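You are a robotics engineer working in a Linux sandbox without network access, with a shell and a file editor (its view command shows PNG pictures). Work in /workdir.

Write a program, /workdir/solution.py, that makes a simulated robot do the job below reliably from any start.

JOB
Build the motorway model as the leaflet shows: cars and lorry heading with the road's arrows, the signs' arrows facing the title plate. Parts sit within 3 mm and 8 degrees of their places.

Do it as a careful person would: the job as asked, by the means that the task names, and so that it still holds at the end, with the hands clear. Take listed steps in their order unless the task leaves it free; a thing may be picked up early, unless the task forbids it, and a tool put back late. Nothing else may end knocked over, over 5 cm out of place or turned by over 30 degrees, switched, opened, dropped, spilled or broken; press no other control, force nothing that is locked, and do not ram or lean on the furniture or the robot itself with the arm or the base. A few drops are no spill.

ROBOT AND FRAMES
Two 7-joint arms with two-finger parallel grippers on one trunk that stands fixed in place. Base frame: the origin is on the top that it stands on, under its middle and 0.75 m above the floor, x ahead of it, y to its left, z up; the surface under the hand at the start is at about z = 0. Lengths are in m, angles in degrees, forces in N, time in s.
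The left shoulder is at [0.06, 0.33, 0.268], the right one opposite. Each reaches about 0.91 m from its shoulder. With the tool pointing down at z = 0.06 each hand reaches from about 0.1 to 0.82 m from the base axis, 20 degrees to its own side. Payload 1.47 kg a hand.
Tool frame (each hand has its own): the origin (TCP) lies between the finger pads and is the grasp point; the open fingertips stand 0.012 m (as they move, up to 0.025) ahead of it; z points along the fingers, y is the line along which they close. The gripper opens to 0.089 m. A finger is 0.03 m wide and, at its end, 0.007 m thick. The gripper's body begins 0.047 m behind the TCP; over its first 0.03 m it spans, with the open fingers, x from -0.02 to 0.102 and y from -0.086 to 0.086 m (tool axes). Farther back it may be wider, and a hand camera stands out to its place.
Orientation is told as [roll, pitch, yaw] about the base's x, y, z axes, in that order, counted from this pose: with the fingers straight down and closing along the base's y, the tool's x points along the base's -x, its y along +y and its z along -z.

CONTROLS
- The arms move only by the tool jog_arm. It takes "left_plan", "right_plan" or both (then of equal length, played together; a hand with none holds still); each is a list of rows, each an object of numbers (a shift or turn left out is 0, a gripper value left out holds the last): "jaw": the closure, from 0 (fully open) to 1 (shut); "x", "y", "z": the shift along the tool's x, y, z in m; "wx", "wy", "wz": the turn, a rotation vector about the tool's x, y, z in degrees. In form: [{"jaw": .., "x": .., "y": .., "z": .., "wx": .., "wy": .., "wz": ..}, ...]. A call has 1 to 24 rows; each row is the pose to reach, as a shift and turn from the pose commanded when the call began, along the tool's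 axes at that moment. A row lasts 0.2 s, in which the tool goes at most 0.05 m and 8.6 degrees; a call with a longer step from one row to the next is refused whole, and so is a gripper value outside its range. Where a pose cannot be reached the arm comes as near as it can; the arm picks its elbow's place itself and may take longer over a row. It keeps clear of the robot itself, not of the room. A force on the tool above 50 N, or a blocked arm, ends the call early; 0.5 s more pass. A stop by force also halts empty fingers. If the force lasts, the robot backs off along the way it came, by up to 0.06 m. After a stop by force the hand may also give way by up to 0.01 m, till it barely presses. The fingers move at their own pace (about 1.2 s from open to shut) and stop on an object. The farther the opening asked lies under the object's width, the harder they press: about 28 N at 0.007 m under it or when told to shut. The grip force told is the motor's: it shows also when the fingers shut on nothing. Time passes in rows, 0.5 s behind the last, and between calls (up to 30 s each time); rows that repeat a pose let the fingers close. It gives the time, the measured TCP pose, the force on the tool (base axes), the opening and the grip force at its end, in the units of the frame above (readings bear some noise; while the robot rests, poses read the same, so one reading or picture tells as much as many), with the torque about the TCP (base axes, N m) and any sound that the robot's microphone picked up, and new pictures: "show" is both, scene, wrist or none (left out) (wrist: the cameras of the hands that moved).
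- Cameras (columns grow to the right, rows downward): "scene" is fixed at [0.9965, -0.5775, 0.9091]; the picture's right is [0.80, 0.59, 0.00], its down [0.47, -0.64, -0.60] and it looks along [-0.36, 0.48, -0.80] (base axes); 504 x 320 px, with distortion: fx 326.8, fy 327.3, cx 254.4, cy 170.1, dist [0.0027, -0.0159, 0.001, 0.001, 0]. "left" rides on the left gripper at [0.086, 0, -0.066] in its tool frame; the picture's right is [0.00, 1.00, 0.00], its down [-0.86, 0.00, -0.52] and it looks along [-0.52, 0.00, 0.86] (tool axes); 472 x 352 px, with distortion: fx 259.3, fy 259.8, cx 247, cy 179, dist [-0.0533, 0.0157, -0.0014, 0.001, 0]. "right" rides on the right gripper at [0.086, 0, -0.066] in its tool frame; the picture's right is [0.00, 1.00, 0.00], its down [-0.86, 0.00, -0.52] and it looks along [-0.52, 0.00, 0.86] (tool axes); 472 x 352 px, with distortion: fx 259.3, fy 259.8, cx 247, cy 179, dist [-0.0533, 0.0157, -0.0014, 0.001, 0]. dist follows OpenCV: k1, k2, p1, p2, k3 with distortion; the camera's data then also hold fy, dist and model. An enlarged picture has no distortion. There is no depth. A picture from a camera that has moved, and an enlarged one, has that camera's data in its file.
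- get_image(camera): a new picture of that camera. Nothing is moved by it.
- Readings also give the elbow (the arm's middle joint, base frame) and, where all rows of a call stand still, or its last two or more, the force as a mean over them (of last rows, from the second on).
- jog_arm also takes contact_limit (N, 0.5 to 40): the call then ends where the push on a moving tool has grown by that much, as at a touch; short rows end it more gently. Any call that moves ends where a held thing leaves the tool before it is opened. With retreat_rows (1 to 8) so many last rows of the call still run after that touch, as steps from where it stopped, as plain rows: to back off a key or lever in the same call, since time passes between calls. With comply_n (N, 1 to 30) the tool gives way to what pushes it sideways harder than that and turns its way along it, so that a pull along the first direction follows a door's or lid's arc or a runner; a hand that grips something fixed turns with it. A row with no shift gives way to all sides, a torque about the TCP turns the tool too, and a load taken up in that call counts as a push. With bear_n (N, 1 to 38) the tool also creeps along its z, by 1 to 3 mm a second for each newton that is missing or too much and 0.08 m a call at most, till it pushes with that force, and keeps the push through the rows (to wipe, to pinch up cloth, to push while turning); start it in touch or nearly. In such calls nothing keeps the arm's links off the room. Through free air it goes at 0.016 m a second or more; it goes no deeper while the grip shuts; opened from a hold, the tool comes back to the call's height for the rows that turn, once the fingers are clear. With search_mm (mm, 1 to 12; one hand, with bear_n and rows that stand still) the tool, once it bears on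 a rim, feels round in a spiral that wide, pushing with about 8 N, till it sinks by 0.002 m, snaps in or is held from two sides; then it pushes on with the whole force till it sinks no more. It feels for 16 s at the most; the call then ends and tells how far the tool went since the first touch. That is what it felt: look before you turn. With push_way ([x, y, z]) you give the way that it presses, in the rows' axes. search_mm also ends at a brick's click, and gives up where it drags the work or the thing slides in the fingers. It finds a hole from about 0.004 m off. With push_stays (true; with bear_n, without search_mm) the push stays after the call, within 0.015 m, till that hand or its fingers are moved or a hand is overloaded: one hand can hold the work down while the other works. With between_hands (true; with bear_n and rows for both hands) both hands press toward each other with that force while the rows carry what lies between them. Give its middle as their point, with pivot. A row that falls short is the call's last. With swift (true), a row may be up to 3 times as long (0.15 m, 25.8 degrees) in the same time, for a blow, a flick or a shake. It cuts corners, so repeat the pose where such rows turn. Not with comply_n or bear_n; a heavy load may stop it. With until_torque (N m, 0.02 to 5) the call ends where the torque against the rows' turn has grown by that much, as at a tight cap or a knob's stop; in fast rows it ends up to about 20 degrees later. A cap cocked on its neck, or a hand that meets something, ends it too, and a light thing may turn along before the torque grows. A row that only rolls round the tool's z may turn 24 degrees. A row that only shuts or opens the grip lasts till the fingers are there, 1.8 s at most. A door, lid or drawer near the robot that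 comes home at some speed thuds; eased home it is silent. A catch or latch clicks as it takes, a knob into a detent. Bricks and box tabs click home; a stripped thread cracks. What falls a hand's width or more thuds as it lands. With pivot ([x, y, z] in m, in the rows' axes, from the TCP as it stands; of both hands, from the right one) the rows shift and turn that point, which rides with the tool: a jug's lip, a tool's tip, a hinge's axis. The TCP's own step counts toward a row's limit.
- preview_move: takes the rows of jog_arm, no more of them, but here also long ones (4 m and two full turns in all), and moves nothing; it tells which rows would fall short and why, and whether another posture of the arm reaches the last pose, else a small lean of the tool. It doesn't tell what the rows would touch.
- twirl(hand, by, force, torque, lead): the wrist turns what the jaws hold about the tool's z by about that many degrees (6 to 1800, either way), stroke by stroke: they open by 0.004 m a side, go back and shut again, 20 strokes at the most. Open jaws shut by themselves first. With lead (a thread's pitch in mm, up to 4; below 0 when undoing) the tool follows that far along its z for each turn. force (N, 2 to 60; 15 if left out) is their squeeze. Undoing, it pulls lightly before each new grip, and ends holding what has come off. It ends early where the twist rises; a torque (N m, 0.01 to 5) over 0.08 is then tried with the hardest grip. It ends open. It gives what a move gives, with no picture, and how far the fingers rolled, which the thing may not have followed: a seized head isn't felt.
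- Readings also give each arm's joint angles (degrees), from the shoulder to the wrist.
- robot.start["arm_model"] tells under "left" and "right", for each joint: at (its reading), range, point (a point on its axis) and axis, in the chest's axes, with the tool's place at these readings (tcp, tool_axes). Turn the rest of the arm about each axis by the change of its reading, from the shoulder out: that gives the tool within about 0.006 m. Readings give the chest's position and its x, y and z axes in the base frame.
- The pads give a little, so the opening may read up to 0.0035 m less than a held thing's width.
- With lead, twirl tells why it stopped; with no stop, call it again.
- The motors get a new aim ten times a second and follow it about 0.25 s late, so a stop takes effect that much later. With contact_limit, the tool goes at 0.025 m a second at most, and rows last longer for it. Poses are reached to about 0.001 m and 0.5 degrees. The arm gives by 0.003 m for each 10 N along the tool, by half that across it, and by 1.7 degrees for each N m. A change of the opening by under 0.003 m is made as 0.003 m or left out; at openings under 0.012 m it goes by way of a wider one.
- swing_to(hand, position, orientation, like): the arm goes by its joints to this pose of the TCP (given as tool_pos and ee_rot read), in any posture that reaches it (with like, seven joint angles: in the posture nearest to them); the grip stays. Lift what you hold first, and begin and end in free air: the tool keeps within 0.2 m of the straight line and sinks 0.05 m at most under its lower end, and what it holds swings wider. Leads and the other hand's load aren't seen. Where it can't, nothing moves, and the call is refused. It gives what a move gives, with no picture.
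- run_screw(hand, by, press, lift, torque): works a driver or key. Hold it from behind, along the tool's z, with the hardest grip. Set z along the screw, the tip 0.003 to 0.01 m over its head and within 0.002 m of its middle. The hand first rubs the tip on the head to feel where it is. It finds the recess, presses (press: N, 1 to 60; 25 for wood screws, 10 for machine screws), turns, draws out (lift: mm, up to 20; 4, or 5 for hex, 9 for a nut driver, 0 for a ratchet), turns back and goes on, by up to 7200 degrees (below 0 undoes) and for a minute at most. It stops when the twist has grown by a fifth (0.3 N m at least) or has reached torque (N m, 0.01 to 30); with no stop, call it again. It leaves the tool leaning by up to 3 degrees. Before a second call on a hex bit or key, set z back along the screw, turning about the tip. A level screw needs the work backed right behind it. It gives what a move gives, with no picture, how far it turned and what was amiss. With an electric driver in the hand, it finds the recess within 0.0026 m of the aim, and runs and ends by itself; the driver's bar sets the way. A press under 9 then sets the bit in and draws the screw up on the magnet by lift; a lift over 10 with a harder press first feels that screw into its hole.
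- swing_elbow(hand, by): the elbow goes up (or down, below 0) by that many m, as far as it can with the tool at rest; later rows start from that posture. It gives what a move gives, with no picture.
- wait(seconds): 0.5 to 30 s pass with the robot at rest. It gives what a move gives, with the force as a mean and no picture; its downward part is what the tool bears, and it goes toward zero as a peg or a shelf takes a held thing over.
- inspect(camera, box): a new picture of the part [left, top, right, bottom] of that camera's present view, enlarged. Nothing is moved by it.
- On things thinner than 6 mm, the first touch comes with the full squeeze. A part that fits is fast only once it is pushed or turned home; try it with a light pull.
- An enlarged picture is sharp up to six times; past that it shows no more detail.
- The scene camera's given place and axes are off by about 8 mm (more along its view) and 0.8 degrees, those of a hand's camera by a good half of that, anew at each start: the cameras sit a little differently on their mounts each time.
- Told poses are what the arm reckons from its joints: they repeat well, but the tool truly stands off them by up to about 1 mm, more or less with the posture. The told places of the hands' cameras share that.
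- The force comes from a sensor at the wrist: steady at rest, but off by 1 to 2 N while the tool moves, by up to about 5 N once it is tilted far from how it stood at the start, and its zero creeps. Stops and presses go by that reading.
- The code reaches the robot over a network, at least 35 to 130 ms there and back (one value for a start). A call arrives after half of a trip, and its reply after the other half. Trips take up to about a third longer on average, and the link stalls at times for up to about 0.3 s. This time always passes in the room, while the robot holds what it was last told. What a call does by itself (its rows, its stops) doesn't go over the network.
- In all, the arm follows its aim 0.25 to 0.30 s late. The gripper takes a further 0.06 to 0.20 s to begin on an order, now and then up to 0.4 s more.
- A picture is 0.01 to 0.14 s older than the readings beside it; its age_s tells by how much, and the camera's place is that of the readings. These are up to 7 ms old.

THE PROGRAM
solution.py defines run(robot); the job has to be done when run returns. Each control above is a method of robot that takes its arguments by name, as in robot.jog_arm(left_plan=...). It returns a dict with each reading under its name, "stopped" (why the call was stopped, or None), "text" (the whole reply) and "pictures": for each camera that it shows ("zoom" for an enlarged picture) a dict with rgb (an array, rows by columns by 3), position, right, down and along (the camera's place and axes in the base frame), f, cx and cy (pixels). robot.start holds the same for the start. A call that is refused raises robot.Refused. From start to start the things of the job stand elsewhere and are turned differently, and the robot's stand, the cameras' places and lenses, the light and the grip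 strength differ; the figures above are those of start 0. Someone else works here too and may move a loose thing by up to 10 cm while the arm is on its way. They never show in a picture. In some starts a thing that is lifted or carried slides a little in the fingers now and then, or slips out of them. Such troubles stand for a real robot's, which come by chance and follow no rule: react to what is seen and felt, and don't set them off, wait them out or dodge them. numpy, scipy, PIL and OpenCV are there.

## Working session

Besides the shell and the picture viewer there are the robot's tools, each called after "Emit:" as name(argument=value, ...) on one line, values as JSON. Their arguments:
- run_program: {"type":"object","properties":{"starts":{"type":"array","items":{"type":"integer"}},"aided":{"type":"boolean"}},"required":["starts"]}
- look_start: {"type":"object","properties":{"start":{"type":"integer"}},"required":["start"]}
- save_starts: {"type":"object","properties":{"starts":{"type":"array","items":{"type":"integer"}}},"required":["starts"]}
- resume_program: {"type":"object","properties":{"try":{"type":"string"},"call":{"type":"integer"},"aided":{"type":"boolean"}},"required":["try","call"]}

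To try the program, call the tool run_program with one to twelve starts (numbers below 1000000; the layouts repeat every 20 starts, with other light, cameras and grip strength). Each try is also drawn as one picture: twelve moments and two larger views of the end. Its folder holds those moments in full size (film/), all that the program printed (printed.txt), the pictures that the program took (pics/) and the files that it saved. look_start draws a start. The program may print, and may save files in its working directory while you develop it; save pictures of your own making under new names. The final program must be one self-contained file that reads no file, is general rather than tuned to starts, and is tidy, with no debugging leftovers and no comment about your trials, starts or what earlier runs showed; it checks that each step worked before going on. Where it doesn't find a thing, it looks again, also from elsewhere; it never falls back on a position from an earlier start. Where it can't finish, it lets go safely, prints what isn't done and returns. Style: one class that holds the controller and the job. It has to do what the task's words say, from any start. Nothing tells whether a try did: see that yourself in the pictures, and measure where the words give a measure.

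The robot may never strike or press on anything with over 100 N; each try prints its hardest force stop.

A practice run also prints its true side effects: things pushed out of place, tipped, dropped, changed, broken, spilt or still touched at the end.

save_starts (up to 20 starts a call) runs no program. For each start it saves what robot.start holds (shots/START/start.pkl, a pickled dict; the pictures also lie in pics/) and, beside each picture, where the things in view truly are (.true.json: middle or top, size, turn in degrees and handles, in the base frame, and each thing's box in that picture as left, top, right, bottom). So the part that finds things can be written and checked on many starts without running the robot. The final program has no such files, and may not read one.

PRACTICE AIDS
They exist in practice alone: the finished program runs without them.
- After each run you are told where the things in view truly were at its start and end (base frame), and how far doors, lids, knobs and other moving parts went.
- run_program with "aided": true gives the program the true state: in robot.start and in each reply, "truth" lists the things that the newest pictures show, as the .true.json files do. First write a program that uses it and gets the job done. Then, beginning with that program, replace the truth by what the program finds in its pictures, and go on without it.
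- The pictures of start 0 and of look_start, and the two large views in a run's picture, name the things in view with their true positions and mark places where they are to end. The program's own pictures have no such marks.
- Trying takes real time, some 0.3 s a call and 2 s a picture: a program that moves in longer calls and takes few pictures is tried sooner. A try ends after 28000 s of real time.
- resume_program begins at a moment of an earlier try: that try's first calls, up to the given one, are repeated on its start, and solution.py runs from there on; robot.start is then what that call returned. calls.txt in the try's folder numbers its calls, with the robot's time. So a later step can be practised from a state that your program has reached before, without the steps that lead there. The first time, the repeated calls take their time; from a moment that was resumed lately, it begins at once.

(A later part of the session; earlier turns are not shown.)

```bash
cd /workdir; cat src/a_geom.py src/b_shapes.py
```

```text
"""Builds the motorway model of the leaflet with two arms.

Every part has a model of convex solids. Parts are found by matching these models to the
pictures of the hand cameras; grips and paths are chosen by testing a model of the gripper
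against them. Lengths are in metres, except in the tables of shapes, which are in millimetres.
"""
from functools import lru_cache
from itertools import product
from types import SimpleNamespace as Record

import cv2
import numpy as np
from scipy.spatial import ConvexHull, cKDTree
from scipy.spatial.transform import Rotation

MM = 1e-3
HANDS = ("left", "right")
RIDGE = 2  # marks a thin line, which is matched by its middle
HIDDEN = 3  # marks a patch of colour whose border is not matched
UP = np.array([0.0, 0.0, 1.0])


# ---------------------------------------------------------------- poses (4 x 4 matrices)

def unit(v):
    return v / np.maximum(np.linalg.norm(v, axis=-1, keepdims=True), 1e-12)


def frame(place=(0, 0, 0), axes=np.eye(3)):
    place, axes = np.asarray(place, float), np.asarray(axes, float)
    pose = np.zeros(np.broadcast_shapes(place.shape[:-1], axes.shape[:-2]) + (4, 4))
    pose[..., :3, :3], pose[..., :3, 3], pose[..., 3, 3] = axes, place, 1
    return pose


def shift(x=0.0, y=0.0, z=0.0):
    return frame((x, y, z))


def turn(axis, degrees):
    """Poses turned about x, y or z by one angle or many."""
    vector = np.multiply.outer(np.radians(degrees), np.eye(3)["xyz".index(axis)])
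    return frame(axes=Rotation.from_rotvec(vector).as_matrix())


def inverse(pose):
    axes = np.swapaxes(pose[..., :3, :3], -1, -2)
    return frame(-(axes @ pose[..., :3, 3:])[..., 0], axes)


def carry(pose, points):
    return points @ np.swapaxes(pose[..., :3, :3], -1, -2) + pose[..., None, :3, 3]


def nudged(pose, step):
    """The pose shifted and turned along its own axes by (x, y, z, rotation vector)."""
    return pose @ frame(step[..., :3], Rotation.from_rotvec(step[..., 3:]).as_matrix())


def offset(start, end):
    """The step that nudges one pose into another."""
    between = inverse(start) @ end
    turned = Rotation.from_matrix(between[..., :3, :3]).as_rotvec()
    return np.concatenate([between[..., :3, 3], turned], -1)


def adjoint(pose):
    """Maps a step along the axes of a pose to the same step along its parent's axes."""
    axes = pose[:3, :3]
    return np.block([[axes, np.cross(pose[:3, 3], axes.T).T], [np.zeros((3, 3)), axes]])


def doubt(millimetres, degrees):
    """The covariance of a pose with these spreads along and about the axes."""
    return np.diag(np.r_[np.ones(3) * millimetres * MM, np.radians(np.ones(3) * degrees)] ** 2)


def trust(millimetres, degrees, pose):
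    """Weights of a guessed pose with these spreads along and about its parent's axes."""
    turned = adjoint(frame(axes=pose[:3, :3]))
    return turned.T @ np.linalg.inv(doubt(millimetres, degrees)) @ turned


def apart(start, end):
    """The distance and the angle (degrees) between poses."""
    step = offset(start, end)
    return np.linalg.norm(step[..., :3], axis=-1), np.degrees(np.linalg.norm(step[..., 3:], axis=-1))


def heading(pose):
    return np.degrees(np.arctan2(pose[..., 1, 0], pose[..., 0, 0]))


def grid(centre, reach, step):
    """Level points a step apart that reach so far along x and y from the centre."""
    x, y = (np.arange(-(r // step), r // step + 1) * step for r in np.ones(2) * reach)
    return np.stack(np.meshgrid(x, y, 0), -1).reshape(-1, 3) + centre


# ---------------------------------------------------------------- shapes (millimetres)

def solid(colour, corners, rounding=0.0):
    """The hull of the corners, swollen by the rounding."""
    return Record(colour=colour, corners=np.array(corners, float) * MM, rounding=rounding * MM)


def block(colour, x, y, z, rounding=0.0):
    """A box; each extent is a range or a width about zero."""
    spans = [(-s / 2, s / 2) if np.isscalar(s) else s for s in (x, y, z)]
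    return solid(colour, list(product(*[(a + rounding, b - rounding) for a, b in spans])), rounding)


def lathe(colour, profile, sides=16, at=(0, 0)):
    angles = np.arange(sides) * 2 * np.pi / sides
    return solid(colour, [(at[0] + r * np.cos(a), at[1] + r * np.sin(a), z)
                          for r, z in profile for a in angles])


def rod(colour, start, end, radius):
    across = np.linalg.svd(np.subtract(end, start)[None])[2][1:] * 0.01
    return solid(colour, [np.add(p, s * a) for p in (start, end) for a in across for s in (1, -1)],
                 radius)


def peg(colour, x, y, z, width, length, height, chamfer=1.4, taper=2.5):
    levels = [(0, 0), (0, height - taper), (chamfer, height)]
    return solid(colour, [(x + i * (width / 2 - c), y + j * (length / 2 - c), z + h)
                          for c, h in levels for i in (1, -1) for j in (1, -1)])


def patch(colour, normal, level, corners, brighter=0):
    """A flat mark on the face with that normal ("+x", "-z", ...); it may be known to be
    brighter (1) or darker (-1) than what lies round it."""
    axis = "xyz".index(normal[1])
    return Record(colour=colour, brighter=brighter, normal=np.eye(3)[axis] * int(normal[0] + "1"),
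                  corners=np.insert(np.array(corners, float), axis, level, 1) * MM)


def oblong(u, v, width, height):
    return [(u + i * width / 2, v + j * height / 2) for i, j in ((-1, -1), (1, -1), (1, 1), (-1, 1))]


def disc(u, v, radius):
    return [(u + radius * np.cos(a), v + radius * np.sin(a)) for a in np.arange(10) * np.pi / 5]


def inside(planes, points, margin=0.0):
    return (points @ planes[:, :3].T + planes[:, 3]).max(-1) < margin


def hull_edges(body, hull):
    """The edges of a solid with the normals of the two faces that meet there."""
    for face, others in enumerate(hull.neighbors):
        for corner, other in enumerate(others):
            one, two = hull.equations[[face, other], :3]
            if face < other and one @ two < 0.9999:
                start, end = body.corners[np.delete(hull.simplices[face], corner)]
                sharp = one @ two < 0.85 and body.rounding < 1.1 * MM
                yield start, end, one, two, unit(one + two), body.rounding, sharp, 0


def patch_edges(mark):
    following = np.roll(mark.corners, -1, 0)
    sense = 1 if np.cross(mark.corners, following).sum(0) @ mark.normal >= 0 else -1
    for start, end in zip(mark.corners, following[:1] if len(following) == 2 else following):
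        out = sense * unit(np.cross(end - start, mark.normal))
        yield start, end, mark.normal, mark.normal, out, 0.0, True, mark.brighter


def skin(body, hull, spacing):
    """Evenly spread points on a solid, with their normals."""
    corners = body.corners[hull.simplices]
    sides = corners[:, 1:] - corners[:, :1]
    area = np.linalg.norm(np.cross(sides[:, 0], sides[:, 1]), axis=1) / 2
    weight = area + body.rounding * np.linalg.norm(sides, axis=2).max(1) / 2
    index = np.arange(max(int(weight.sum() / spacing ** 2), 4)) + 0.5
    face = np.searchsorted(np.cumsum(weight) / weight.sum(), index / len(index))
    mix = index[:, None] * [0.754878, 0.569840] % 1
    mix = np.where(mix.sum(1, keepdims=True) > 1, 1 - mix, mix)
    normals = hull.equations[face, :3]
    return corners[face, 0] + (mix[..., None] * sides[face]).sum(1) + body.rounding * normals, normals


def build(solids, marks=(), spacing=1.5, grain=2.5, slack=0.7):
    """Samples the edges of a shape at that spacing and its faces at that grain. The true edges
    may lie off them by the slack."""
    hulls = [ConvexHull(body.corners) for body in solids]
    planes = [np.unique(hull.equations.round(7), axis=0) - [0, 0, 0, body.rounding]
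              for body, hull in zip(solids, hulls)]
    edges = [(k, *edge) for k, pair in enumerate(zip(solids, hulls)) for edge in hull_edges(*pair)]
    edges += [(-1, *edge) for mark in marks if mark.brighter != HIDDEN for edge in patch_edges(mark)]
    owner, start, end, one, two, out, rounding, sharp, brighter = map(np.array, zip(*edges))
    counts = np.round(np.linalg.norm(end - start, axis=1) / (spacing * MM) + 0.1).astype(int)
    edge = np.repeat(np.arange(len(edges)), counts)
    part_way = np.concatenate([(np.arange(n) + 0.5) / max(n, 1) for n in counts])[:, None]
    points, normals, colours = [], [], []
    for k, (body, hull) in enumerate(zip(solids, hulls)):
        spots, facing = skin(body, hull, grain * MM)
        bare = np.ones(len(spots), bool)
        for other in planes[:k] + planes[k + 1:]:
            bare &= ~inside(other, spots + 0.2 * MM * facing)
        paint = np.full(len(spots), body.colour, dtype="U8")
        for mark in (m for m in marks if len(m.corners) > 2):
            flat = np.abs(mark.normal) < 0.5
            border = (mark.corners[:, flat] / MM).astype(np.float32)
            near = (facing @ mark.normal > 0.9) & (np.abs((spots - mark.corners[0]) @ mark.normal) < MM)
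            for i in np.flatnonzero(near):
                if cv2.pointPolygonTest(border, tuple(spots[i, flat] / MM), False) > 0:
                    paint[i] = mark.colour
        points.append(spots[bare]), normals.append(facing[bare]), colours.append(paint[bare])
    corners = np.concatenate([body.corners + body.rounding * way for body in solids
                              for way in np.r_[np.eye(3), -np.eye(3)]])
    samples = start[edge] + part_way * (end - start)[edge]
    cloud = np.concatenate([samples + (rounding[:, None] * out)[edge], *points])
    return Record(
        planes=planes, corners=corners[ConvexHull(corners).vertices],
        box=np.array([[corners.min(0), corners.max(0)]]), size=np.ptp(corners, axis=0),
        middle=(corners.min(0) + corners.max(0)) / 2, slack=slack * MM,
        cloud=cloud[np.unique(np.floor(cloud / (4 * MM)), axis=0, return_index=True)[1]],
        skin=np.concatenate(points), normals=np.concatenate(normals), paint=np.concatenate(colours),
        points=samples, along=unit(end - start)[edge], one=one[edge], two=two[edge], out=out[edge],
        rounding=rounding[edge], sharp=sharp[edge], brighter=brighter[edge], owner=owner[edge])


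def middle_of(shape, pose):
    return carry(pose, shape.middle[None])[..., 0, :]


def resting(shape, turned):
    """The turned shape on the plane z = 0, its middle over the origin."""
    x, y, _ = middle_of(shape, turned)
    return shift(-x, -y, -carry(turned, shape.corners)[:, 2].min()) @ turned


def box_gap(points, boxes):
    """The distance of points from the nearest of some boxes, each given by two corners."""
    points, nearest = np.moveaxis(points, -1, 0).astype(np.float32, order="C"), np.inf
    for low, high in boxes.astype(np.float32):
        nearest = np.minimum(nearest, sum((p - p.clip(a, b)) ** 2 for p, a, b in zip(points, low, high)))
    return np.sqrt(nearest)


# ---------------------------------------------------------------- the kit

# The leaflet's steps: each part's name, its place on the base (mm) and its turn there.
STEPS = [
    [("hedge", 0, y, 0, 0) for y in (96, 0, -96)],
    [("white car", -68, 35, 0, 180), ("yellow car", -68, -50, 0, 180), ("red car", 34, -45, 0, 0)],
    [("lorry", 68, 30, 0, 0)],
    [("container", 68, 16, 12, 0)],
    [("tree", x, y, 0, 0) for x, y in ((-110, -8), (-110, -98), (110, -70))],
    [("post", x, 100, 0, 0) for x in (110, -110)],
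    [("beam", 0, 100, 64, 0)],
    [("blue sign", -66, 100, 82, 0), ("green sign", 0, 100, 82, 0), ("orange sign", 66, 100, 82, 0)],
    [("lamp", 0, y, 0, 0) for y in (48, -48)],
]
SIDES = ((1, "+x"), (-1, "-x"))


def car(colour):
    cabin = [(s * 7.7, y, z) for s in (1, -1)
             for y, z in ((9.65, 10.8), (-20.3, 10.8), (3.2, 16), (-18.25, 16))]
    return build([block(colour, 18, 44, (0, 10.8), 1.4), solid("dark", cabin),
                  block(colour, 16.3, (-18.25, 3.2), (16, 17), 0.3)],
                 [patch("dark", side, s * 9.1, disc(y, 3.75, 3.75), -1)
                  for s, side in SIDES for y in (13.5, -13.5)])


def lorry():
    windows = [patch("dark", side, s * 12.3, oblong(38.6, 26.9, 9.5, 8), -1) for s, side in SIDES]
    return build([block("dark", 24, 92, (0, 12)), block("red", 24.2, (23, 46), (12, 36), 2.5),
                  peg("dark", 0, -14, 12, 6, 16, 8)],
                 windows + [patch("dark", "+y", 46.2, oblong(0, 27.3, 21, 9), -1)])


def tree():
    crown = [(17.2 * np.cos(a), 39.8 + 17 * np.sin(a)) for a in np.radians(np.arange(-75, 76, 30))]
    return build([lathe("brown", [(9.6, 0), (9.6, 8), (8.8, 9.6), (3.6, 14)]),
                  rod("brown", (0, 0, 12), (0, 0, 28), 3), lathe("green", crown, 12)], slack=1.2)


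def post():
    return build([block("grey", 22, 22, (0, 13), 1), block("grey", 12, 12, (11, 64), 1),
                  peg("grey", 0, 0, 64, 6, 6, 11, 1.2, 2)])


def beam():
    nodes = [(x, 17 if k % 2 else 1.4) for k, x in enumerate(np.linspace(-118.5, 118.5, 17))]
    braces = [patch("grey", side, s * 8, nodes[k:k + 2], RIDGE)
              for s, side in ((1, "+y"), (-1, "-y")) for k in range(16)]
    rails = [patch("grey", "+z", 18, [(-118, y), (118, y)], RIDGE) for y in (7.2, -7.2)]
    holes = [patch("dark", side, z, oblong(x, 0, 6.7, 6.7), -1)
             for side, z in (("+z", 18), ("-z", 0)) for x in (110, -110)]
    pegs = [peg("grey", x, 0, 18, 14.2, 6.2, 8) for x in (-66, 0, 66)]
    return build([block("grey", 238, 16.1, (0, 18))] + pegs, braces + rails + holes, 2, 3, 1.0)


def sign(colour):
    return build([block("grey", 28, 15, (0, 12), 0.4), block(colour, 50, 3, (12, 44), 0.4)])


def lamp():
    arms = [rod("grey", (0, 0, 76), (x, 0, 88), 1.25) for x in (20, -20)]
    heads = [block("grey", x, 4.1, (87.5, 90), 0.8) for x in ((19.4, 29), (-29, -19.4))]
    return build([block("grey", 15, 15, (0, 14.7), 0.4), rod("grey", (0, 0, 13), (0, 0, 77), 1.8)]
                 + arms + heads, grain=2)


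def base_pegs():
    return [lathe("grey", [(3, 0), (3, 5), (1.6, 8)], 12, (x, y)) if name == "tree" else
            peg("grey", x, y, 0, *((7, 7) if name in ("post", "lamp") else (6, 16)), 8)
            for step in STEPS for name, x, y, z, _ in step if z == 0]


def model_base(pegs):
    """The origin is the middle of its top; the title plate is on the side towards -y."""
    arrow = [(-2, -13.1), (2, -13.1), (2, 1.8), (6.8, 1.8), (0, 15.6), (-6.8, 1.8), (-2, 1.8)]
    marks = [patch("road", "+z", 0, oblong(x, 0, 77, 260), HIDDEN) for x in (49.5, -49.5)]
    for s in (1, -1):
        marks += [patch("white", "+z", 0, [(s * x, -128), (s * x, 128)], RIDGE) for x in (14, 86)]
        marks += [patch("white", "+z", 0, [(s * 50, y - 7), (s * 50, y + 7)], RIDGE)
                  for y in range(121, -120, -34)]
        marks += [patch("white", "+z", 0, [(s * x + u, y + s * v) for u, v in arrow], 1)
                  for x, y in ((32, 100), (32, -100), (68, 105), (68, -105))]
    return build([block("grass", 260, 260, (-16, 0))] + pegs, marks, 2, 8)


def work_mat():
    return build([block("mat", 320, 880, (-6, 0))], (), 8, 20)


def leaflet():
    """The origin is the middle of the board's lower edge; y runs up its face."""
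    lines = [[(x, 7), (x, 272)] for x in (-203, -102, 0, 102, 203)]
    lines += [[(-203, y), (203, y)] for y in (7, 95, 184, 272)]
    return build([block("white", 420, (0, 302), (-4, 0))],
                 [patch("dark", "+z", 0, line, -RIDGE) for line in lines]
                 + [patch("road", "+z", 0, oblong(152.5, 45, 69, 70), -1)], 6, 15)


def kind(shape, folds, lying, holds, alike=(), mark=None, tips=None, peg_height=8):
    """A kind of part.

    folds: how many ways round it fits its place (12 for a round one).
    lying: the turns by which it may lie, besides standing.
    holds: for each pair of faces to grip, the axis across them, their distance, their extents
        along the other two axes, and a cost.
    alike: turns that leave its outline much the same.
    mark: a face, its level and a line across what tells the turns apart: a socket or an arrow.
    tips: an axis and an angle by which it may be let go leaning, to fall upright by itself."""
    about = frame(shape.middle)
    turns = turn("z", np.arange(folds) * 360 / folds)
    rests = [resting(shape, turn(*way)) for way in [("z", 0), *lying]]
    alike = [about @ turn(*way) @ inverse(about) for way in [("z", 0), *alike]]
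    stands = np.array([rest @ way for rest in rests for way in alike])
    stands = [*stands[np.unique(stands[:, 2, :3].round() + 0, axis=0, return_index=True)[1]],
              *(turn(tips[0], side * tips[1]) for side in (1, -1) if tips)]
    return Record(
        shape=shape, folds=folds, turns=turns, holds=holds, rests=rests, alike=alike,
        ups=np.array([(rest @ way)[2, :3] for rest in rests for way in [*turns, *alike]]),
        sweeps=[360 // folds * (folds < 12)] + [360] * len(lying),
        stands=np.array([resting(shape, way) for way in stands]),
        mark=mark and patch("dark", *mark), peg_height=peg_height * MM, grips=None,
        mirages=[])  # where a closer look did not bear out a find


def laid(kind, pose, level):
    """The nearest pose in which a part rests on a floor at this level."""
    up = pose[:3, :3] @ kind.ups[np.argmax(kind.ups @ pose[2, :3])]
    righting = Rotation.from_rotvec(unit(np.cross(up, UP)) * np.arccos(min(up[2], 1)))
    x, y, _ = middle_of(kind.shape, pose)
    return shift(x, y, level) @ resting(kind.shape, frame(axes=righting.as_matrix()) @ pose)


def kit():
    sides = [("y", 90), ("y", -90), ("y", 180)]
    socket = ("-z", 0, [(0, -21), (0, 21)])
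    kinds = {
        "hedge": kind(build([block("green", 16, 56, (0, 16), 2)]), 2, sides[::2],
                      [("x", 16, (-20, 20), (2, 14), 0), ("y", 56, (-6, 6), (2, 14), 2),
                       ("z", 16, (-6, 6), (-20, 20), 0.5)],
                      sides, socket, ("y", 32)),
        "lorry": kind(lorry(), 1, sides[:2] + [("x", 160), ("x", -90)],
                      [("x", 24, (-20, 30), (0, 12), 0), ("x", 24, (25, 44), (12, 34), 0),
                       ("z", 36, (-10, 10), (25, 44), 1)], tips=("y", 32)),
        "container": kind(build([block("azure", 23.1, 61, (0, 25.9))]), 2, sides[::2] + [("x", 90)],
                          [("x", 23, (-20, 20), (0, 26), 0), ("y", 61, (-11, 11), (0, 26), 1.5),
                           ("z", 26, (-11, 11), (-20, 20), 0.5)],
                          sides, socket, ("y", 32)),
        "tree": kind(tree(), 12, [("y", 78)], [("x", 34, (-4, 4), (36, 44), 0)]),
        "post": kind(post(), 4, [("y", 96)],
                     [("x", 12, (-5, 5), (16, 62), 0), ("z", 75, (-2, 2), (-2, 2), 2)]),
        "beam": kind(beam(), 2, [("x", 90)],
                     [("y", 15.4, (-45, 45), (0, 18), 0), ("z", 18, (12, 54), (-7, 7), 2),
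                      ("x", 14.2, (-3, 3), (18, 25), 2)],
                     tips=("x", 32), peg_height=11),
        "lamp": kind(lamp(), 2, [("x", 93)],
                     [("y", 3.6, (-1, 1), (48, 86), 0), ("x", 3.6, (-1, 1), (20, 70), 1),
                      ("x", 15, (-7, 7), (0, 14), 1)]),
    }
    for colour in ("white", "yellow", "red"):
        kinds[colour + " car"] = kind(
            car(colour), 1, sides,
            [("x", 18, (-18, 18), (1.4, 9.4), 0), ("y", 44, (-7, 7), (1.4, 9.4), 2),
             ("z", 17, (-7, 7), (-17, 2), 1)],
            [("z", 180), ("y", 180), ("x", 180)], tips=("y", 32))
    for name, colour in (("blue", "blue"), ("green", "teal"), ("orange", "orange")):
        kinds[name + " sign"] = kind(
            sign(colour), 1, [("x", 100.6)],
            [("y", 3, (-20, 20), (15, 43), 0), ("x", 50, (-1, 1), (13, 43), 1.5)],
            [("z", 180)], ("-y", -1.5, [(-20, 28), (20, 28)]), ("x", 13))
    return kinds
```

```bash
cd /workdir; cat src/c_vision.py src/d_search.py
```

```text
# ---------------------------------------------------------------- pictures

DARK = 25.0  # added to the brightness that contrasts are measured against


def project(view, points):
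    """Pixels and depths of points given in the camera's axes."""
    depth = np.maximum(points[..., 2], 1e-3)
    return points[..., :2] / depth[..., None] * view.f + view.centre, depth


def in_picture(view, pixels, border=2):
    rows, columns = view.image.shape[:2]
    return ((pixels[..., 0] > border) & (pixels[..., 0] < columns - 1 - border)
            & (pixels[..., 1] > border) & (pixels[..., 1] < rows - 1 - border))


def hidden(planes, points, eye, margin):
    """Whether a solid, swollen by the margin, stands between the points and the eye."""
    near = points @ planes[:, :3].T + planes[:, 3] - margin
    far = planes[:, :3] @ eye + planes[:, 3] - margin
    crossing = near / np.where(np.abs(near - far) < 1e-12, 1e-12, near - far)
    enters = np.where(near > 0, np.where(far > 0, 2, crossing), 0).max(1)
    return enters < np.where((near <= 0) & (far > 0), crossing, 1).min(1)


def unblocked(points, eye, blockers):
    """Which points no blocker, a shape with its pose in the points' axes, hides."""
    clear = np.ones(len(points), bool)
    for shape, pose in blockers:
        back = inverse(pose)
        spots, source = carry(back, points), carry(back, eye[None])[0]
        miss = np.linalg.norm(np.cross(shape.middle - source, unit(spots - source)), axis=1)
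        near = np.flatnonzero(miss < np.linalg.norm(shape.size) / 2 + 2 * MM)
        for planes in shape.planes if len(near) else ():
            clear[near[hidden(planes, spots[near], source, 0.8 * MM)]] = False
    return clear


def facing_edges(shape, eye, index=slice(None)):
    """For one eye or many: which edge samples show, where they lie and which way is across them."""
    sight = unit(eye[..., None, :] - shape.points[index])
    one, two = (shape.one[index] * sight).sum(-1), (shape.two[index] * sight).sum(-1)
    rim = (one > 0) != (two > 0)
    across = unit(np.cross(shape.along[index], sight))
    across *= np.where((across * shape.out[index]).sum(-1) < 0, -1, 1)[..., None]
    bulge = np.where(rim[..., None], across, shape.out[index])
    shown = rim | shape.sharp[index] & (np.minimum(one, two) > 0.15)
    return shown, shape.points[index] + shape.rounding[index, None] * bulge, across


def visible(shape, pose, view, points, shown, owner=-1):
    """Which of the shown points lie in the view, hidden by no solid but their owner."""
    seen = inverse(view.pose) @ pose
    eye = inverse(seen)[:3, 3]
    pixels, depth = project(view, carry(seen, points))
    keep = shown & in_picture(view, pixels, 3) & (depth > 0.02)
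    for k, planes in enumerate(shape.planes):
        rest = keep & (owner != k)
        keep[rest] = ~hidden(planes, points[rest], eye, -0.25 * MM)
    blockers = [(other, inverse(pose) @ place) for other, place in view.blockers]
    keep[keep] = unblocked(points[keep], eye, blockers)
    return keep, pixels[keep], depth[keep]


def outline(shape, pose, view):
    """The edge samples that the view shows, with pixels, normals and how a step moves them."""
    seen = inverse(view.pose) @ pose
    shown, points, across = facing_edges(shape, inverse(seen)[:3, 3])
    keep, pixels, depth = visible(shape, pose, view, points, shown, shape.owner)
    across, points = across[keep], points[keep]
    tilt = (across @ seen[:3, :3].T)[:, :2]
    gain = view.f / depth / np.linalg.norm(tilt, axis=1)
    return Record(index=np.flatnonzero(keep), pixels=pixels, normals=unit(tilt), gain=gain,
                  slope=np.c_[across, np.cross(points, across)] * gain[:, None])


def contrast(view, line, brighter, reach):
    """How sharply the picture changes across each edge sample, pixel by pixel along its normal."""
    steps = np.arange(-reach - 3, reach + 4)
    along = line.normals[:, ::-1] * [-1, 1]
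    profile = 0
    for aside in (-1.5, 0, 1.5):
        spots = (line.pixels + aside * along)[:, None] + steps[:, None] * line.normals[:, None]
        profile = profile + cv2.remap(view.image, spots.astype(np.float32), None, cv2.INTER_LINEAR,
                                      borderMode=cv2.BORDER_REPLICATE)
    light = profile[..., 0]
    change = (profile[:, 2:-4] - profile[:, 4:-2]) / 2
    ridge = (light[:, 2:-4] + light[:, 3:-3] + light[:, 4:-2]) / 6 - (light[:, :-6] + light[:, 6:]) / 4
    kind = brighter[:, None]
    strength = np.where(kind == 0, np.linalg.norm(change, axis=2),
                        np.sign(kind) * np.where(np.abs(kind) == RIDGE, ridge, change[..., 0]))
    return np.maximum(strength, 0) / (light.mean(1, keepdims=True) + 3 * DARK)


def match(view, line, brighter, spread):
    """Each sample's distance to the likeliest edge within about the spread (pixels), and that
    edge's worth from 0 to 1."""
    reach = int(2.5 * spread) + 2
    strength = contrast(view, line, brighter, reach)
    before, here, after = strength[:, :-2], strength[:, 1:-1], strength[:, 2:]
    peak = (here >= before) & (here > after)
    place = np.arange(1 - reach, reach) + np.clip(
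        0.5 * (after - before) / np.maximum(2 * here - before - after, 1e-6), -0.5, 0.5)
    worth = peak * here ** 2 / (here ** 2 + view.faint ** 2)
    rank = worth * (here + 1e-6) ** 0.3 * np.exp(-0.5 * (place / spread) ** 2)
    best = np.arange(len(rank)), rank.argmax(1)
    return place[best], worth[best]


def fit(shape, pose, views, guess, weights, spreads=(3, 2, 1, 0.5, 0.3)):
    """Moves a pose till the shape's edges lie on those in the views.

    The guess holds the pose with its weights; the spreads (mm) tell how far off the edges are
    sought in each round."""
    result = Record(pose=pose, weights=np.zeros((6, 6)), support=0.0, count=0)
    for spread in spreads:
        slopes, gaps, worths, scales = [], [], [], []
        for view in views:
            line = outline(shape, result.pose, view)
            if len(line.index):
                scale = max(spread * MM * np.median(line.gain), 0.9)
                gap, worth = match(view, line, shape.brighter[line.index], scale)
                slopes.append(line.slope), gaps.append(gap), worths.append(worth)
                scales.append(np.full(len(gap), scale))
        if not slopes:
            break
        slope, gap, worth, scale = map(np.concatenate, (slopes, gaps, worths, scales))
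        pull, step = offset(result.pose, guess), np.zeros(6)
        for narrowing in (1.0, 0.8, 0.6, 0.6):
            weight = worth / (1 + ((gap - slope @ step) / (narrowing * scale)) ** 2) ** 2 / scale ** 2
            result.weights = slope.T @ (slope * weight[:, None]) / 2
            step = np.linalg.solve(result.weights + weights, slope.T @ (weight * gap) / 2 + weights @ pull)
        result.pose, result.count = nudged(result.pose, step), len(gap)
        result.support = np.mean(worth * np.exp(-0.5 * ((gap - slope @ step) / scale) ** 2))
    return result


def with_blockers(view, blockers):
    return Record(**{**vars(view), "blockers": blockers, "clear": None})


def showing(shape, pose, views):
    """The nearest few of the views that have a shape at this pose in their picture."""
    middle = middle_of(shape, pose)
    near = [view for view in views if np.linalg.norm(view.pose[:3, 3] - middle) < 0.55
            and in_picture(view, project(view, carry(inverse(view.pose), middle[None])[0])[0], 0)]
    return sorted(near, key=lambda view: np.linalg.norm(view.pose[:3, 3] - middle) / view.f)[:4]


def camera_pose(picture):
    axes = np.array([picture["right"], picture["down"], picture["along"]]).T
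    return frame(picture["position"], Rotation.from_matrix(axes).as_matrix())


def develop(picture, cast=0.0):
    """A view without distortion, as brightness and two colour differences. The cast is the hue
    that the camera adds."""
    rgb, f, centre = picture["rgb"], picture["f"], np.array([picture["cx"], picture["cy"]])
    if "dist" in picture:
        lens = np.array([[f, 0, centre[0]], [0, picture["fy"], centre[1]], [0, 0, 1]])
        ideal = np.array([[f, 0, centre[0]], [0, f, centre[1]], [0, 0, 1]])
        rgb = cv2.undistort(rgb, lens, np.array(picture["dist"], float), None, ideal)
    smooth = cv2.GaussianBlur(rgb.astype(np.float32), (0, 0), 0.7)
    image = smooth @ np.float32([[0.3, 1, 0.5], [0.5, -1, 0.5], [0.2, 0, -1]])
    change = np.linalg.norm(image[:, 2:] - image[:, :-2], axis=2) / 2
    grain = np.median(change / (image[:, 1:-1, 0] + DARK))
    return Record(rgb=np.rint(smooth).astype(np.uint8), image=image, f=f, centre=centre, cast=cast,
                  faint=max(2 * grain, 0.008), maps={}, pose=camera_pose(picture), blockers=[], clear=None)


# ---------------------------------------------------------------- searching

# Each paint looks like some mix of two colours, give or take a spread in hue.
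PAINTS = {
    "grey": ((99, 118, 131), (125, 126, 122), 0.08), "white": ((122, 141, 153), (150, 151, 146), 0.08),
    "dark": ((33, 38, 45), (42, 42, 42), 0.12), "road": ((50, 58, 66), (70, 73, 74), 0.08),
    "grass": ((42, 75, 36), (68, 85, 62), 0.1), "green": ((40, 85, 36), (58, 80, 52), 0.11),
    "red": ((150, 32, 30), (95, 55, 55), 0.14), "yellow": ((170, 140, 25), (135, 120, 60), 0.12),
    "blue": ((22, 58, 122), (74, 100, 145), 0.14), "teal": ((8, 85, 58), (58, 90, 78), 0.13),
    "orange": ((165, 88, 15), (150, 110, 77), 0.13), "brown": ((52, 44, 38), (46, 44, 42), 0.09),
    "azure": ((15, 70, 112), (54, 100, 144), 0.14), "mat": ((76, 71, 60), (160, 122, 80), 0.06),
}
ROAD_HUE = np.array([-0.11, 0.09])
BINS = 8  # directions of edges


def hue(rgb):
    logs = np.log(np.asarray(rgb, np.float32) + 8)
    return logs[..., ::2] - logs[..., 1:2]


def swell(image, radius):
    size = 2 * int(radius) + 1
    return cv2.dilate(image, cv2.getStructuringElement(cv2.MORPH_ELLIPSE, (size, size)))


def paint_map(view, paint):
    """How well each pixel agrees with a paint, in per cent."""
    if paint not in view.maps:
        first, second, spread = PAINTS[paint]
        away, way = hue(view.rgb) - view.cast - hue(first), hue(second) - hue(first)
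        away -= np.clip(away @ way / (way @ way), 0, 1)[..., None] * way
        misfit = (away ** 2).sum(-1) / spread ** 2
        lighter = np.log((view.rgb.sum(-1, np.float32) + 24) / (sum(first) + 24))
        misfit += (np.maximum(lighter - 0.7, 0) / 0.5) ** 2 * (paint in ("dark", "brown"))
        misfit += (np.maximum(-lighter - 0.8, 0) / 0.3) ** 2
        view.maps[paint] = np.rint(100 * np.exp(-misfit / 2)).astype(np.uint8)
    return view.maps[paint]


def road_cast(base, pose, view):
    """The hue that a camera adds, going by the colour of the road."""
    pixels = visible(base, pose, view, base.skin, base.paint == "road")[1]
    return np.median(sample(np.moveaxis(hue(view.rgb), -1, 0), pixels), axis=1) - ROAD_HUE


def edge_maps(view, radius):
    """For each direction, how clearly (per cent) an edge runs that way within the radius of each pixel."""
    if radius not in view.maps:
        dx, dy = (cv2.Sobel(view.image, -1, *order, ksize=1) / 2 for order in ((1, 0), (0, 1)))
        double = (dx * dx - dy * dy).sum(-1) + 2j * (dx * dy).sum(-1)
        strength = np.sqrt(np.abs(double)) / (view.image[..., 0] + DARK)
        angle = np.angle(double) / 2
        grid = np.stack(np.meshgrid(*map(np.arange, strength.shape[::-1])), -1).astype(np.float32)
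        normal = np.stack([np.cos(angle), np.sin(angle)], -1).astype(np.float32)
        worth = strength ** 2 / (strength ** 2 + (2 * view.faint) ** 2)
        for side in (1, -1):
            worth *= strength >= cv2.remap(strength, grid + side * normal, None, cv2.INTER_LINEAR)
        maps = np.array([swell((worth * np.maximum(np.cos(2 * (angle - k * np.pi / BINS)), 0) ** 2)
                               .astype(np.float32), radius) for k in range(BINS)])
        maps = np.array([cv2.GaussianBlur(m, (0, 0), 0.4 * radius) for m in maps])
        maps -= 0.5 * cv2.GaussianBlur(maps.mean(0), (0, 0), 3.0 * radius)
        view.maps[radius] = np.rint(100 * maps).astype(np.int8)
    return view.maps[radius]


def direction_bins(normals):
    return np.round(np.arctan2(normals[..., 1], normals[..., 0]) * BINS / np.pi).astype(int) % BINS


def sample(image, pixels):
    rows, columns = image.shape[-2:]
    return image[..., np.clip(pixels[..., 1] + 0.5, 0, rows - 1).astype(int),
                 np.clip(pixels[..., 0] + 0.5, 0, columns - 1).astype(int)]


def sees(view, points, border=6):
    """Which points near the table the view shows past what blocks it."""
    if view.clear is None:
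        rows, columns = view.image.shape[:2]
        pixels = np.stack(np.meshgrid(np.arange(0, columns, 4), np.arange(0, rows, 4)), -1)
        rays = np.insert((pixels - view.centre) / view.f, 2, 1, -1) @ view.pose[:3, :3].T
        eye = view.pose[:3, 3]
        ground = eye + rays * (eye[2] - 0.025) / np.maximum(-rays[..., 2:], 0.1)
        view.clear = unblocked(ground.reshape(-1, 3), eye, view.blockers).reshape(pixels.shape[:2])
    pixels, depth = project(view, carry(inverse(view.pose), points))
    return in_picture(view, pixels, border) & sample(view.clear, pixels / 4), pixels, depth


def unexplained(line, view, background):
    """Which edge samples do not run along an edge of the shapes behind them."""
    free = np.ones(len(line.index), bool)
    for other in (outline(shape, pose, view) for shape, pose in background):
        between = line.pixels[:, None] - other.pixels
        free &= ~((np.abs((between * other.normals).sum(-1)) < 2.5)
                  & (np.linalg.norm(between, axis=-1) < 4 * MM * other.gain + 1)
                  & (np.abs(line.normals @ other.normals.T) > 0.95)).any(1)
    return free


def appraise(shape, pose, views, background=()):
    """How well the edges and colours in the views bear out a pose, and how much of it they show.
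    Edges that the background explains do not count."""
    edges, colours, share = [], [], 0.0
    for view in views:
        line = outline(shape, pose, view)
        sight = unit((inverse(pose) @ view.pose)[:3, 3] - shape.skin)
        front = (shape.normals * sight).sum(1) > 0.25
        keep, pixels, _ = visible(shape, pose, view, shape.skin, front)
        free = np.flatnonzero(unexplained(line, view, background))
        if len(free) and keep.any():
            radius = int(np.clip(shape.slack * np.median(line.gain), 1, 3))
            found = sample(edge_maps(view, radius), line.pixels)
            edges.append(found[direction_bins(line.normals[free]), free])
            colours += [sample(paint_map(view, paint), pixels[shape.paint[keep] == paint])
                        for paint in np.unique(shape.paint[keep])]
            share += keep.sum() / front.sum()
    if not edges:
        return Record(edges=0.0, colours=0.0, share=0.0, score=0.0)
    edges, colours = np.concatenate(edges).mean() / 100, np.concatenate(colours).mean() / 100
    return Record(edges=edges, colours=colours, share=share, score=max(edges, 0) * np.sqrt(colours))


def match_tile(shape, poses, spots, view, step):
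    """Scores the poses, moved to each of some spots that lie close together, in one view."""
    seen = inverse(view.pose) @ frame(spots.mean(0)) @ poses
    eyes = inverse(seen)[:, :3, 3]
    known, pixels, depth = sees(view, np.r_[spots, spots.mean(0)[None]] + middle_of(shape, poses[0]))
    radius = max(int(round(0.7 * step * view.f / depth[-1])), 1)
    rows, columns = view.image.shape[:2]

    def mean(maps, layers, points, shown):
        shown[:, 0] = True
        pose, index = np.nonzero(shown)
        at = np.round(project(view, carry(seen, points))[0][pose, index]).astype(np.int32)
        moved = np.round(pixels[:-1] - pixels[-1]).astype(np.int32)
        u, v = (at[:, 0] + moved[:, :1]).clip(0, columns - 1), (at[:, 1] + moved[:, 1:]).clip(0, rows - 1)
        values = maps.take((layers[pose, index].astype(np.int32) * rows + v) * columns + u)
        counts = shown.sum(1)
        return np.add.reduceat(values, np.cumsum(counts) - counts, 1, np.float32) / counts / 100

    shown, points, across = facing_edges(shape, eyes, slice(None, None, len(shape.points) // 200 + 1))
    edges = mean(edge_maps(view, radius), direction_bins(across @ seen[:, :3, :3].swapaxes(1, 2)),
                 points, shown)
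    some = slice(None, None, len(shape.skin) // 80 + 1)
    paints, layers = np.unique(shape.paint[some], return_inverse=True)
    shown = (shape.normals[some] * unit(eyes[:, None] - shape.skin[some])).sum(-1) > 0.25
    colours = mean(np.array([paint_map(view, paint) for paint in paints]),
                   np.broadcast_to(layers, shown.shape), shape.skin[some], shown)
    return known[:-1, None] * np.maximum(edges, 0) * np.sqrt(colours), known[:-1]


def sift(shape, rest, spots, views, step):
    """The spots where the views show the shape's main colour, and edges near by."""
    paints, counts = np.unique(shape.paint, return_counts=True)
    votes, looks = np.zeros(len(spots)), np.zeros(len(spots))
    for view in views:
        known, pixels, depth = sees(view, spots + middle_of(shape, rest))
        if known.any():
            scale = view.f / np.median(depth[known])
            painted = swell(paint_map(view, paints[counts.argmax()]), 1.3 * step * scale + 1)
            width = 2 * int((0.5 * np.median(shape.size) + step) * scale) + 1
            lively = cv2.dilate(edge_maps(view, 1).max(0).astype(np.int16), np.ones((width, width)))
            votes += known * sample((painted > 40) & (lively > 45), pixels)
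            looks += known
    return spots[votes > 0.49 * looks]


def propose(shape, rest, sweep, spots, views, step):
    """Likely poses with their scores: the shape at rest on one of the spots, which are a step
    apart, and turned by up to the sweep (degrees)."""
    radius = np.linalg.norm(carry(rest, shape.corners)[:, :2], axis=1).max()
    count = int(np.ceil(np.radians(sweep) * radius / (1.5 * step))) + 1
    poses = turn("z", np.arange(count) * sweep / count) @ rest
    tiles = np.unique(np.floor(spots[:, :2] / (9 * step)), axis=0, return_inverse=True)[1].ravel()
    known, _, depths = map(np.array, zip(*[sees(view, spots + middle_of(shape, rest)) for view in views]))
    detail = known * np.array([[view.f] for view in views]) / depths
    found = []
    for tile in (tiles == k for k in np.unique(tiles)):
        results = [match_tile(shape, poses, spots[tile], views[k], step)
                   for k in np.argsort(-detail[:, tile].sum(1))[:2] if known[k, tile].any()]
        if results:
            scores = sum(r[0] for r in results) / (sum(r[1] for r in results)[:, None] + 0.3)
            for sector in np.array_split(np.arange(count), min(count, max(sweep // 90, 1))):
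                pose = sector[scores[:, sector].max(0).argmax()]
                spot = scores[:, pose].argmax()
                found.append((scores[spot, pose], frame(spots[tile][spot]) @ poses[pose]))
    return found


def best_fit(shape, guesses, views, millimetres, degrees, spreads, parent=np.eye(4)):
    """The best of the fits from some guesses, with its score. The guesses may be off by so much
    along and about the parent's axes; the first is preferred a little."""
    results = []
    for guess in guesses:
        weights = trust(millimetres, degrees, inverse(parent) @ guess)
        found = fit(shape, guess, views, guess, weights, spreads)
        verdict = appraise(shape, found.pose, views)
        found.score, found.share = verdict.score, verdict.share
        results.append(found)
    return max(results, key=lambda found: found.score + 0.02 * (found is results[0]))


def likeliest(proposals, count):
    return [pose for _, pose in sorted(proposals, key=lambda proposal: -proposal[0])[:count]]


def seek(shape, rest, sweep, spots, views, step):
    """The best fit of a large thing that rests on one of the spots, in views that may be some
    millimetres off."""
    guesses = likeliest(propose(shape, rest, sweep, spots, views, step), 8)
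    return best_fit(shape, guesses or [frame(spots.mean(0)) @ rest], views, (15, 15, 8), (0.7, 0.7, 5),
                    step / MM * np.array([1.2, 0.9, 0.6, 0.4, 0.3]))


def levelled(rest, pose):
    """The nearest pose that is the rest, shifted and turned on the level."""
    upright = pose @ inverse(rest)
    return shift(*upright[:2, 3]) @ turn("z", heading(upright)) @ rest


def overlap(one, pose, other, other_pose):
    """The share of one shape's skin that lies in or on another shape."""
    points = carry(inverse(other_pose) @ pose, one.skin[::3])
    return np.any([inside(planes, points, 1.5 * MM) for planes in other.planes], axis=0).mean()


def clash(one, pose, other, other_pose):
    """Whether two shapes take up the same room."""
    return max(overlap(one, pose, other, other_pose), overlap(other, other_pose, one, pose)) > 0.1


def mark_sighting(kind, pose, views):
    """How unevenly bright the line of a kind's mark is, if the views show that it is there;
    -1 if they show that it is not; else 0."""
    if not kind.mark:
        return 0
    start, end = kind.mark.corners
    across = np.cross(unit(end - start), kind.mark.normal) * MM
    points = np.concatenate([np.linspace(start, end, 45) + k * across for k in (-1.5, 0, 1.5)])
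    best, uneven = 0.6, np.nan
    for view in views:
        sight = (inverse(pose) @ view.pose)[:3, 3] - points.mean(0)
        facing = unit(sight) @ kind.mark.normal
        detail = facing * view.f * MM / np.linalg.norm(sight)
        if facing < 0.4 or detail < best:
            continue
        found = best_fit(kind.shape, [pose], [view], 1, 0.5, (1.5, 0.8, 0.5))
        keep, pixels, _ = visible(kind.shape, found.pose, view, points, np.ones(len(points), bool))
        if found.score > 0.33 and keep.all():
            light = sample(view.image[..., 0], pixels).reshape(3, -1).mean(0)
            light = np.convolve(light, np.array([1, 2, 3, 3, 2, 1]) / 12, "valid")
            shading = np.linspace(light[:3].mean(), light[-3:].mean(), len(light))
            best, uneven = detail, np.ptp(light - shading) / (light.mean() + DARK)
    return uneven if uneven > 0.26 and best > 0.85 else -1 if uneven < 0.16 else 0


def open_ways(kind, fits, views):
    """Of the fits of a part each way round, those that the views leave open, the best first; and
    the normals of the faces that have yet to be seen to tell them apart."""
    fits = sorted(fits, key=lambda found: -found.score - 0.03 * found.pose[2, 2])
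    if not kind.mark:
        fits = [found for found in fits if found.score > fits[0].score - 0.09]
        return fits, [side * fits[0].pose[:3, 0] for side in (1, -1) if len(fits) > 1]
    fits = [found for found in fits if found.score > fits[0].score - 0.15]
    marks = [mark_sighting(kind, found.pose, views) for found in fits]
    if max(marks) > 0:
        return [fits[np.argmax(marks)]], []
    unseen = [found for found, mark in zip(fits, marks) if mark == 0]
    normals = [found.pose[:3, :3] @ kind.mark.normal for found in unseen]
    return (sorted(unseen or fits, key=lambda found: -round(found.pose[2, 2])),
            [normal for normal in normals if normal[2] > -0.5])
```

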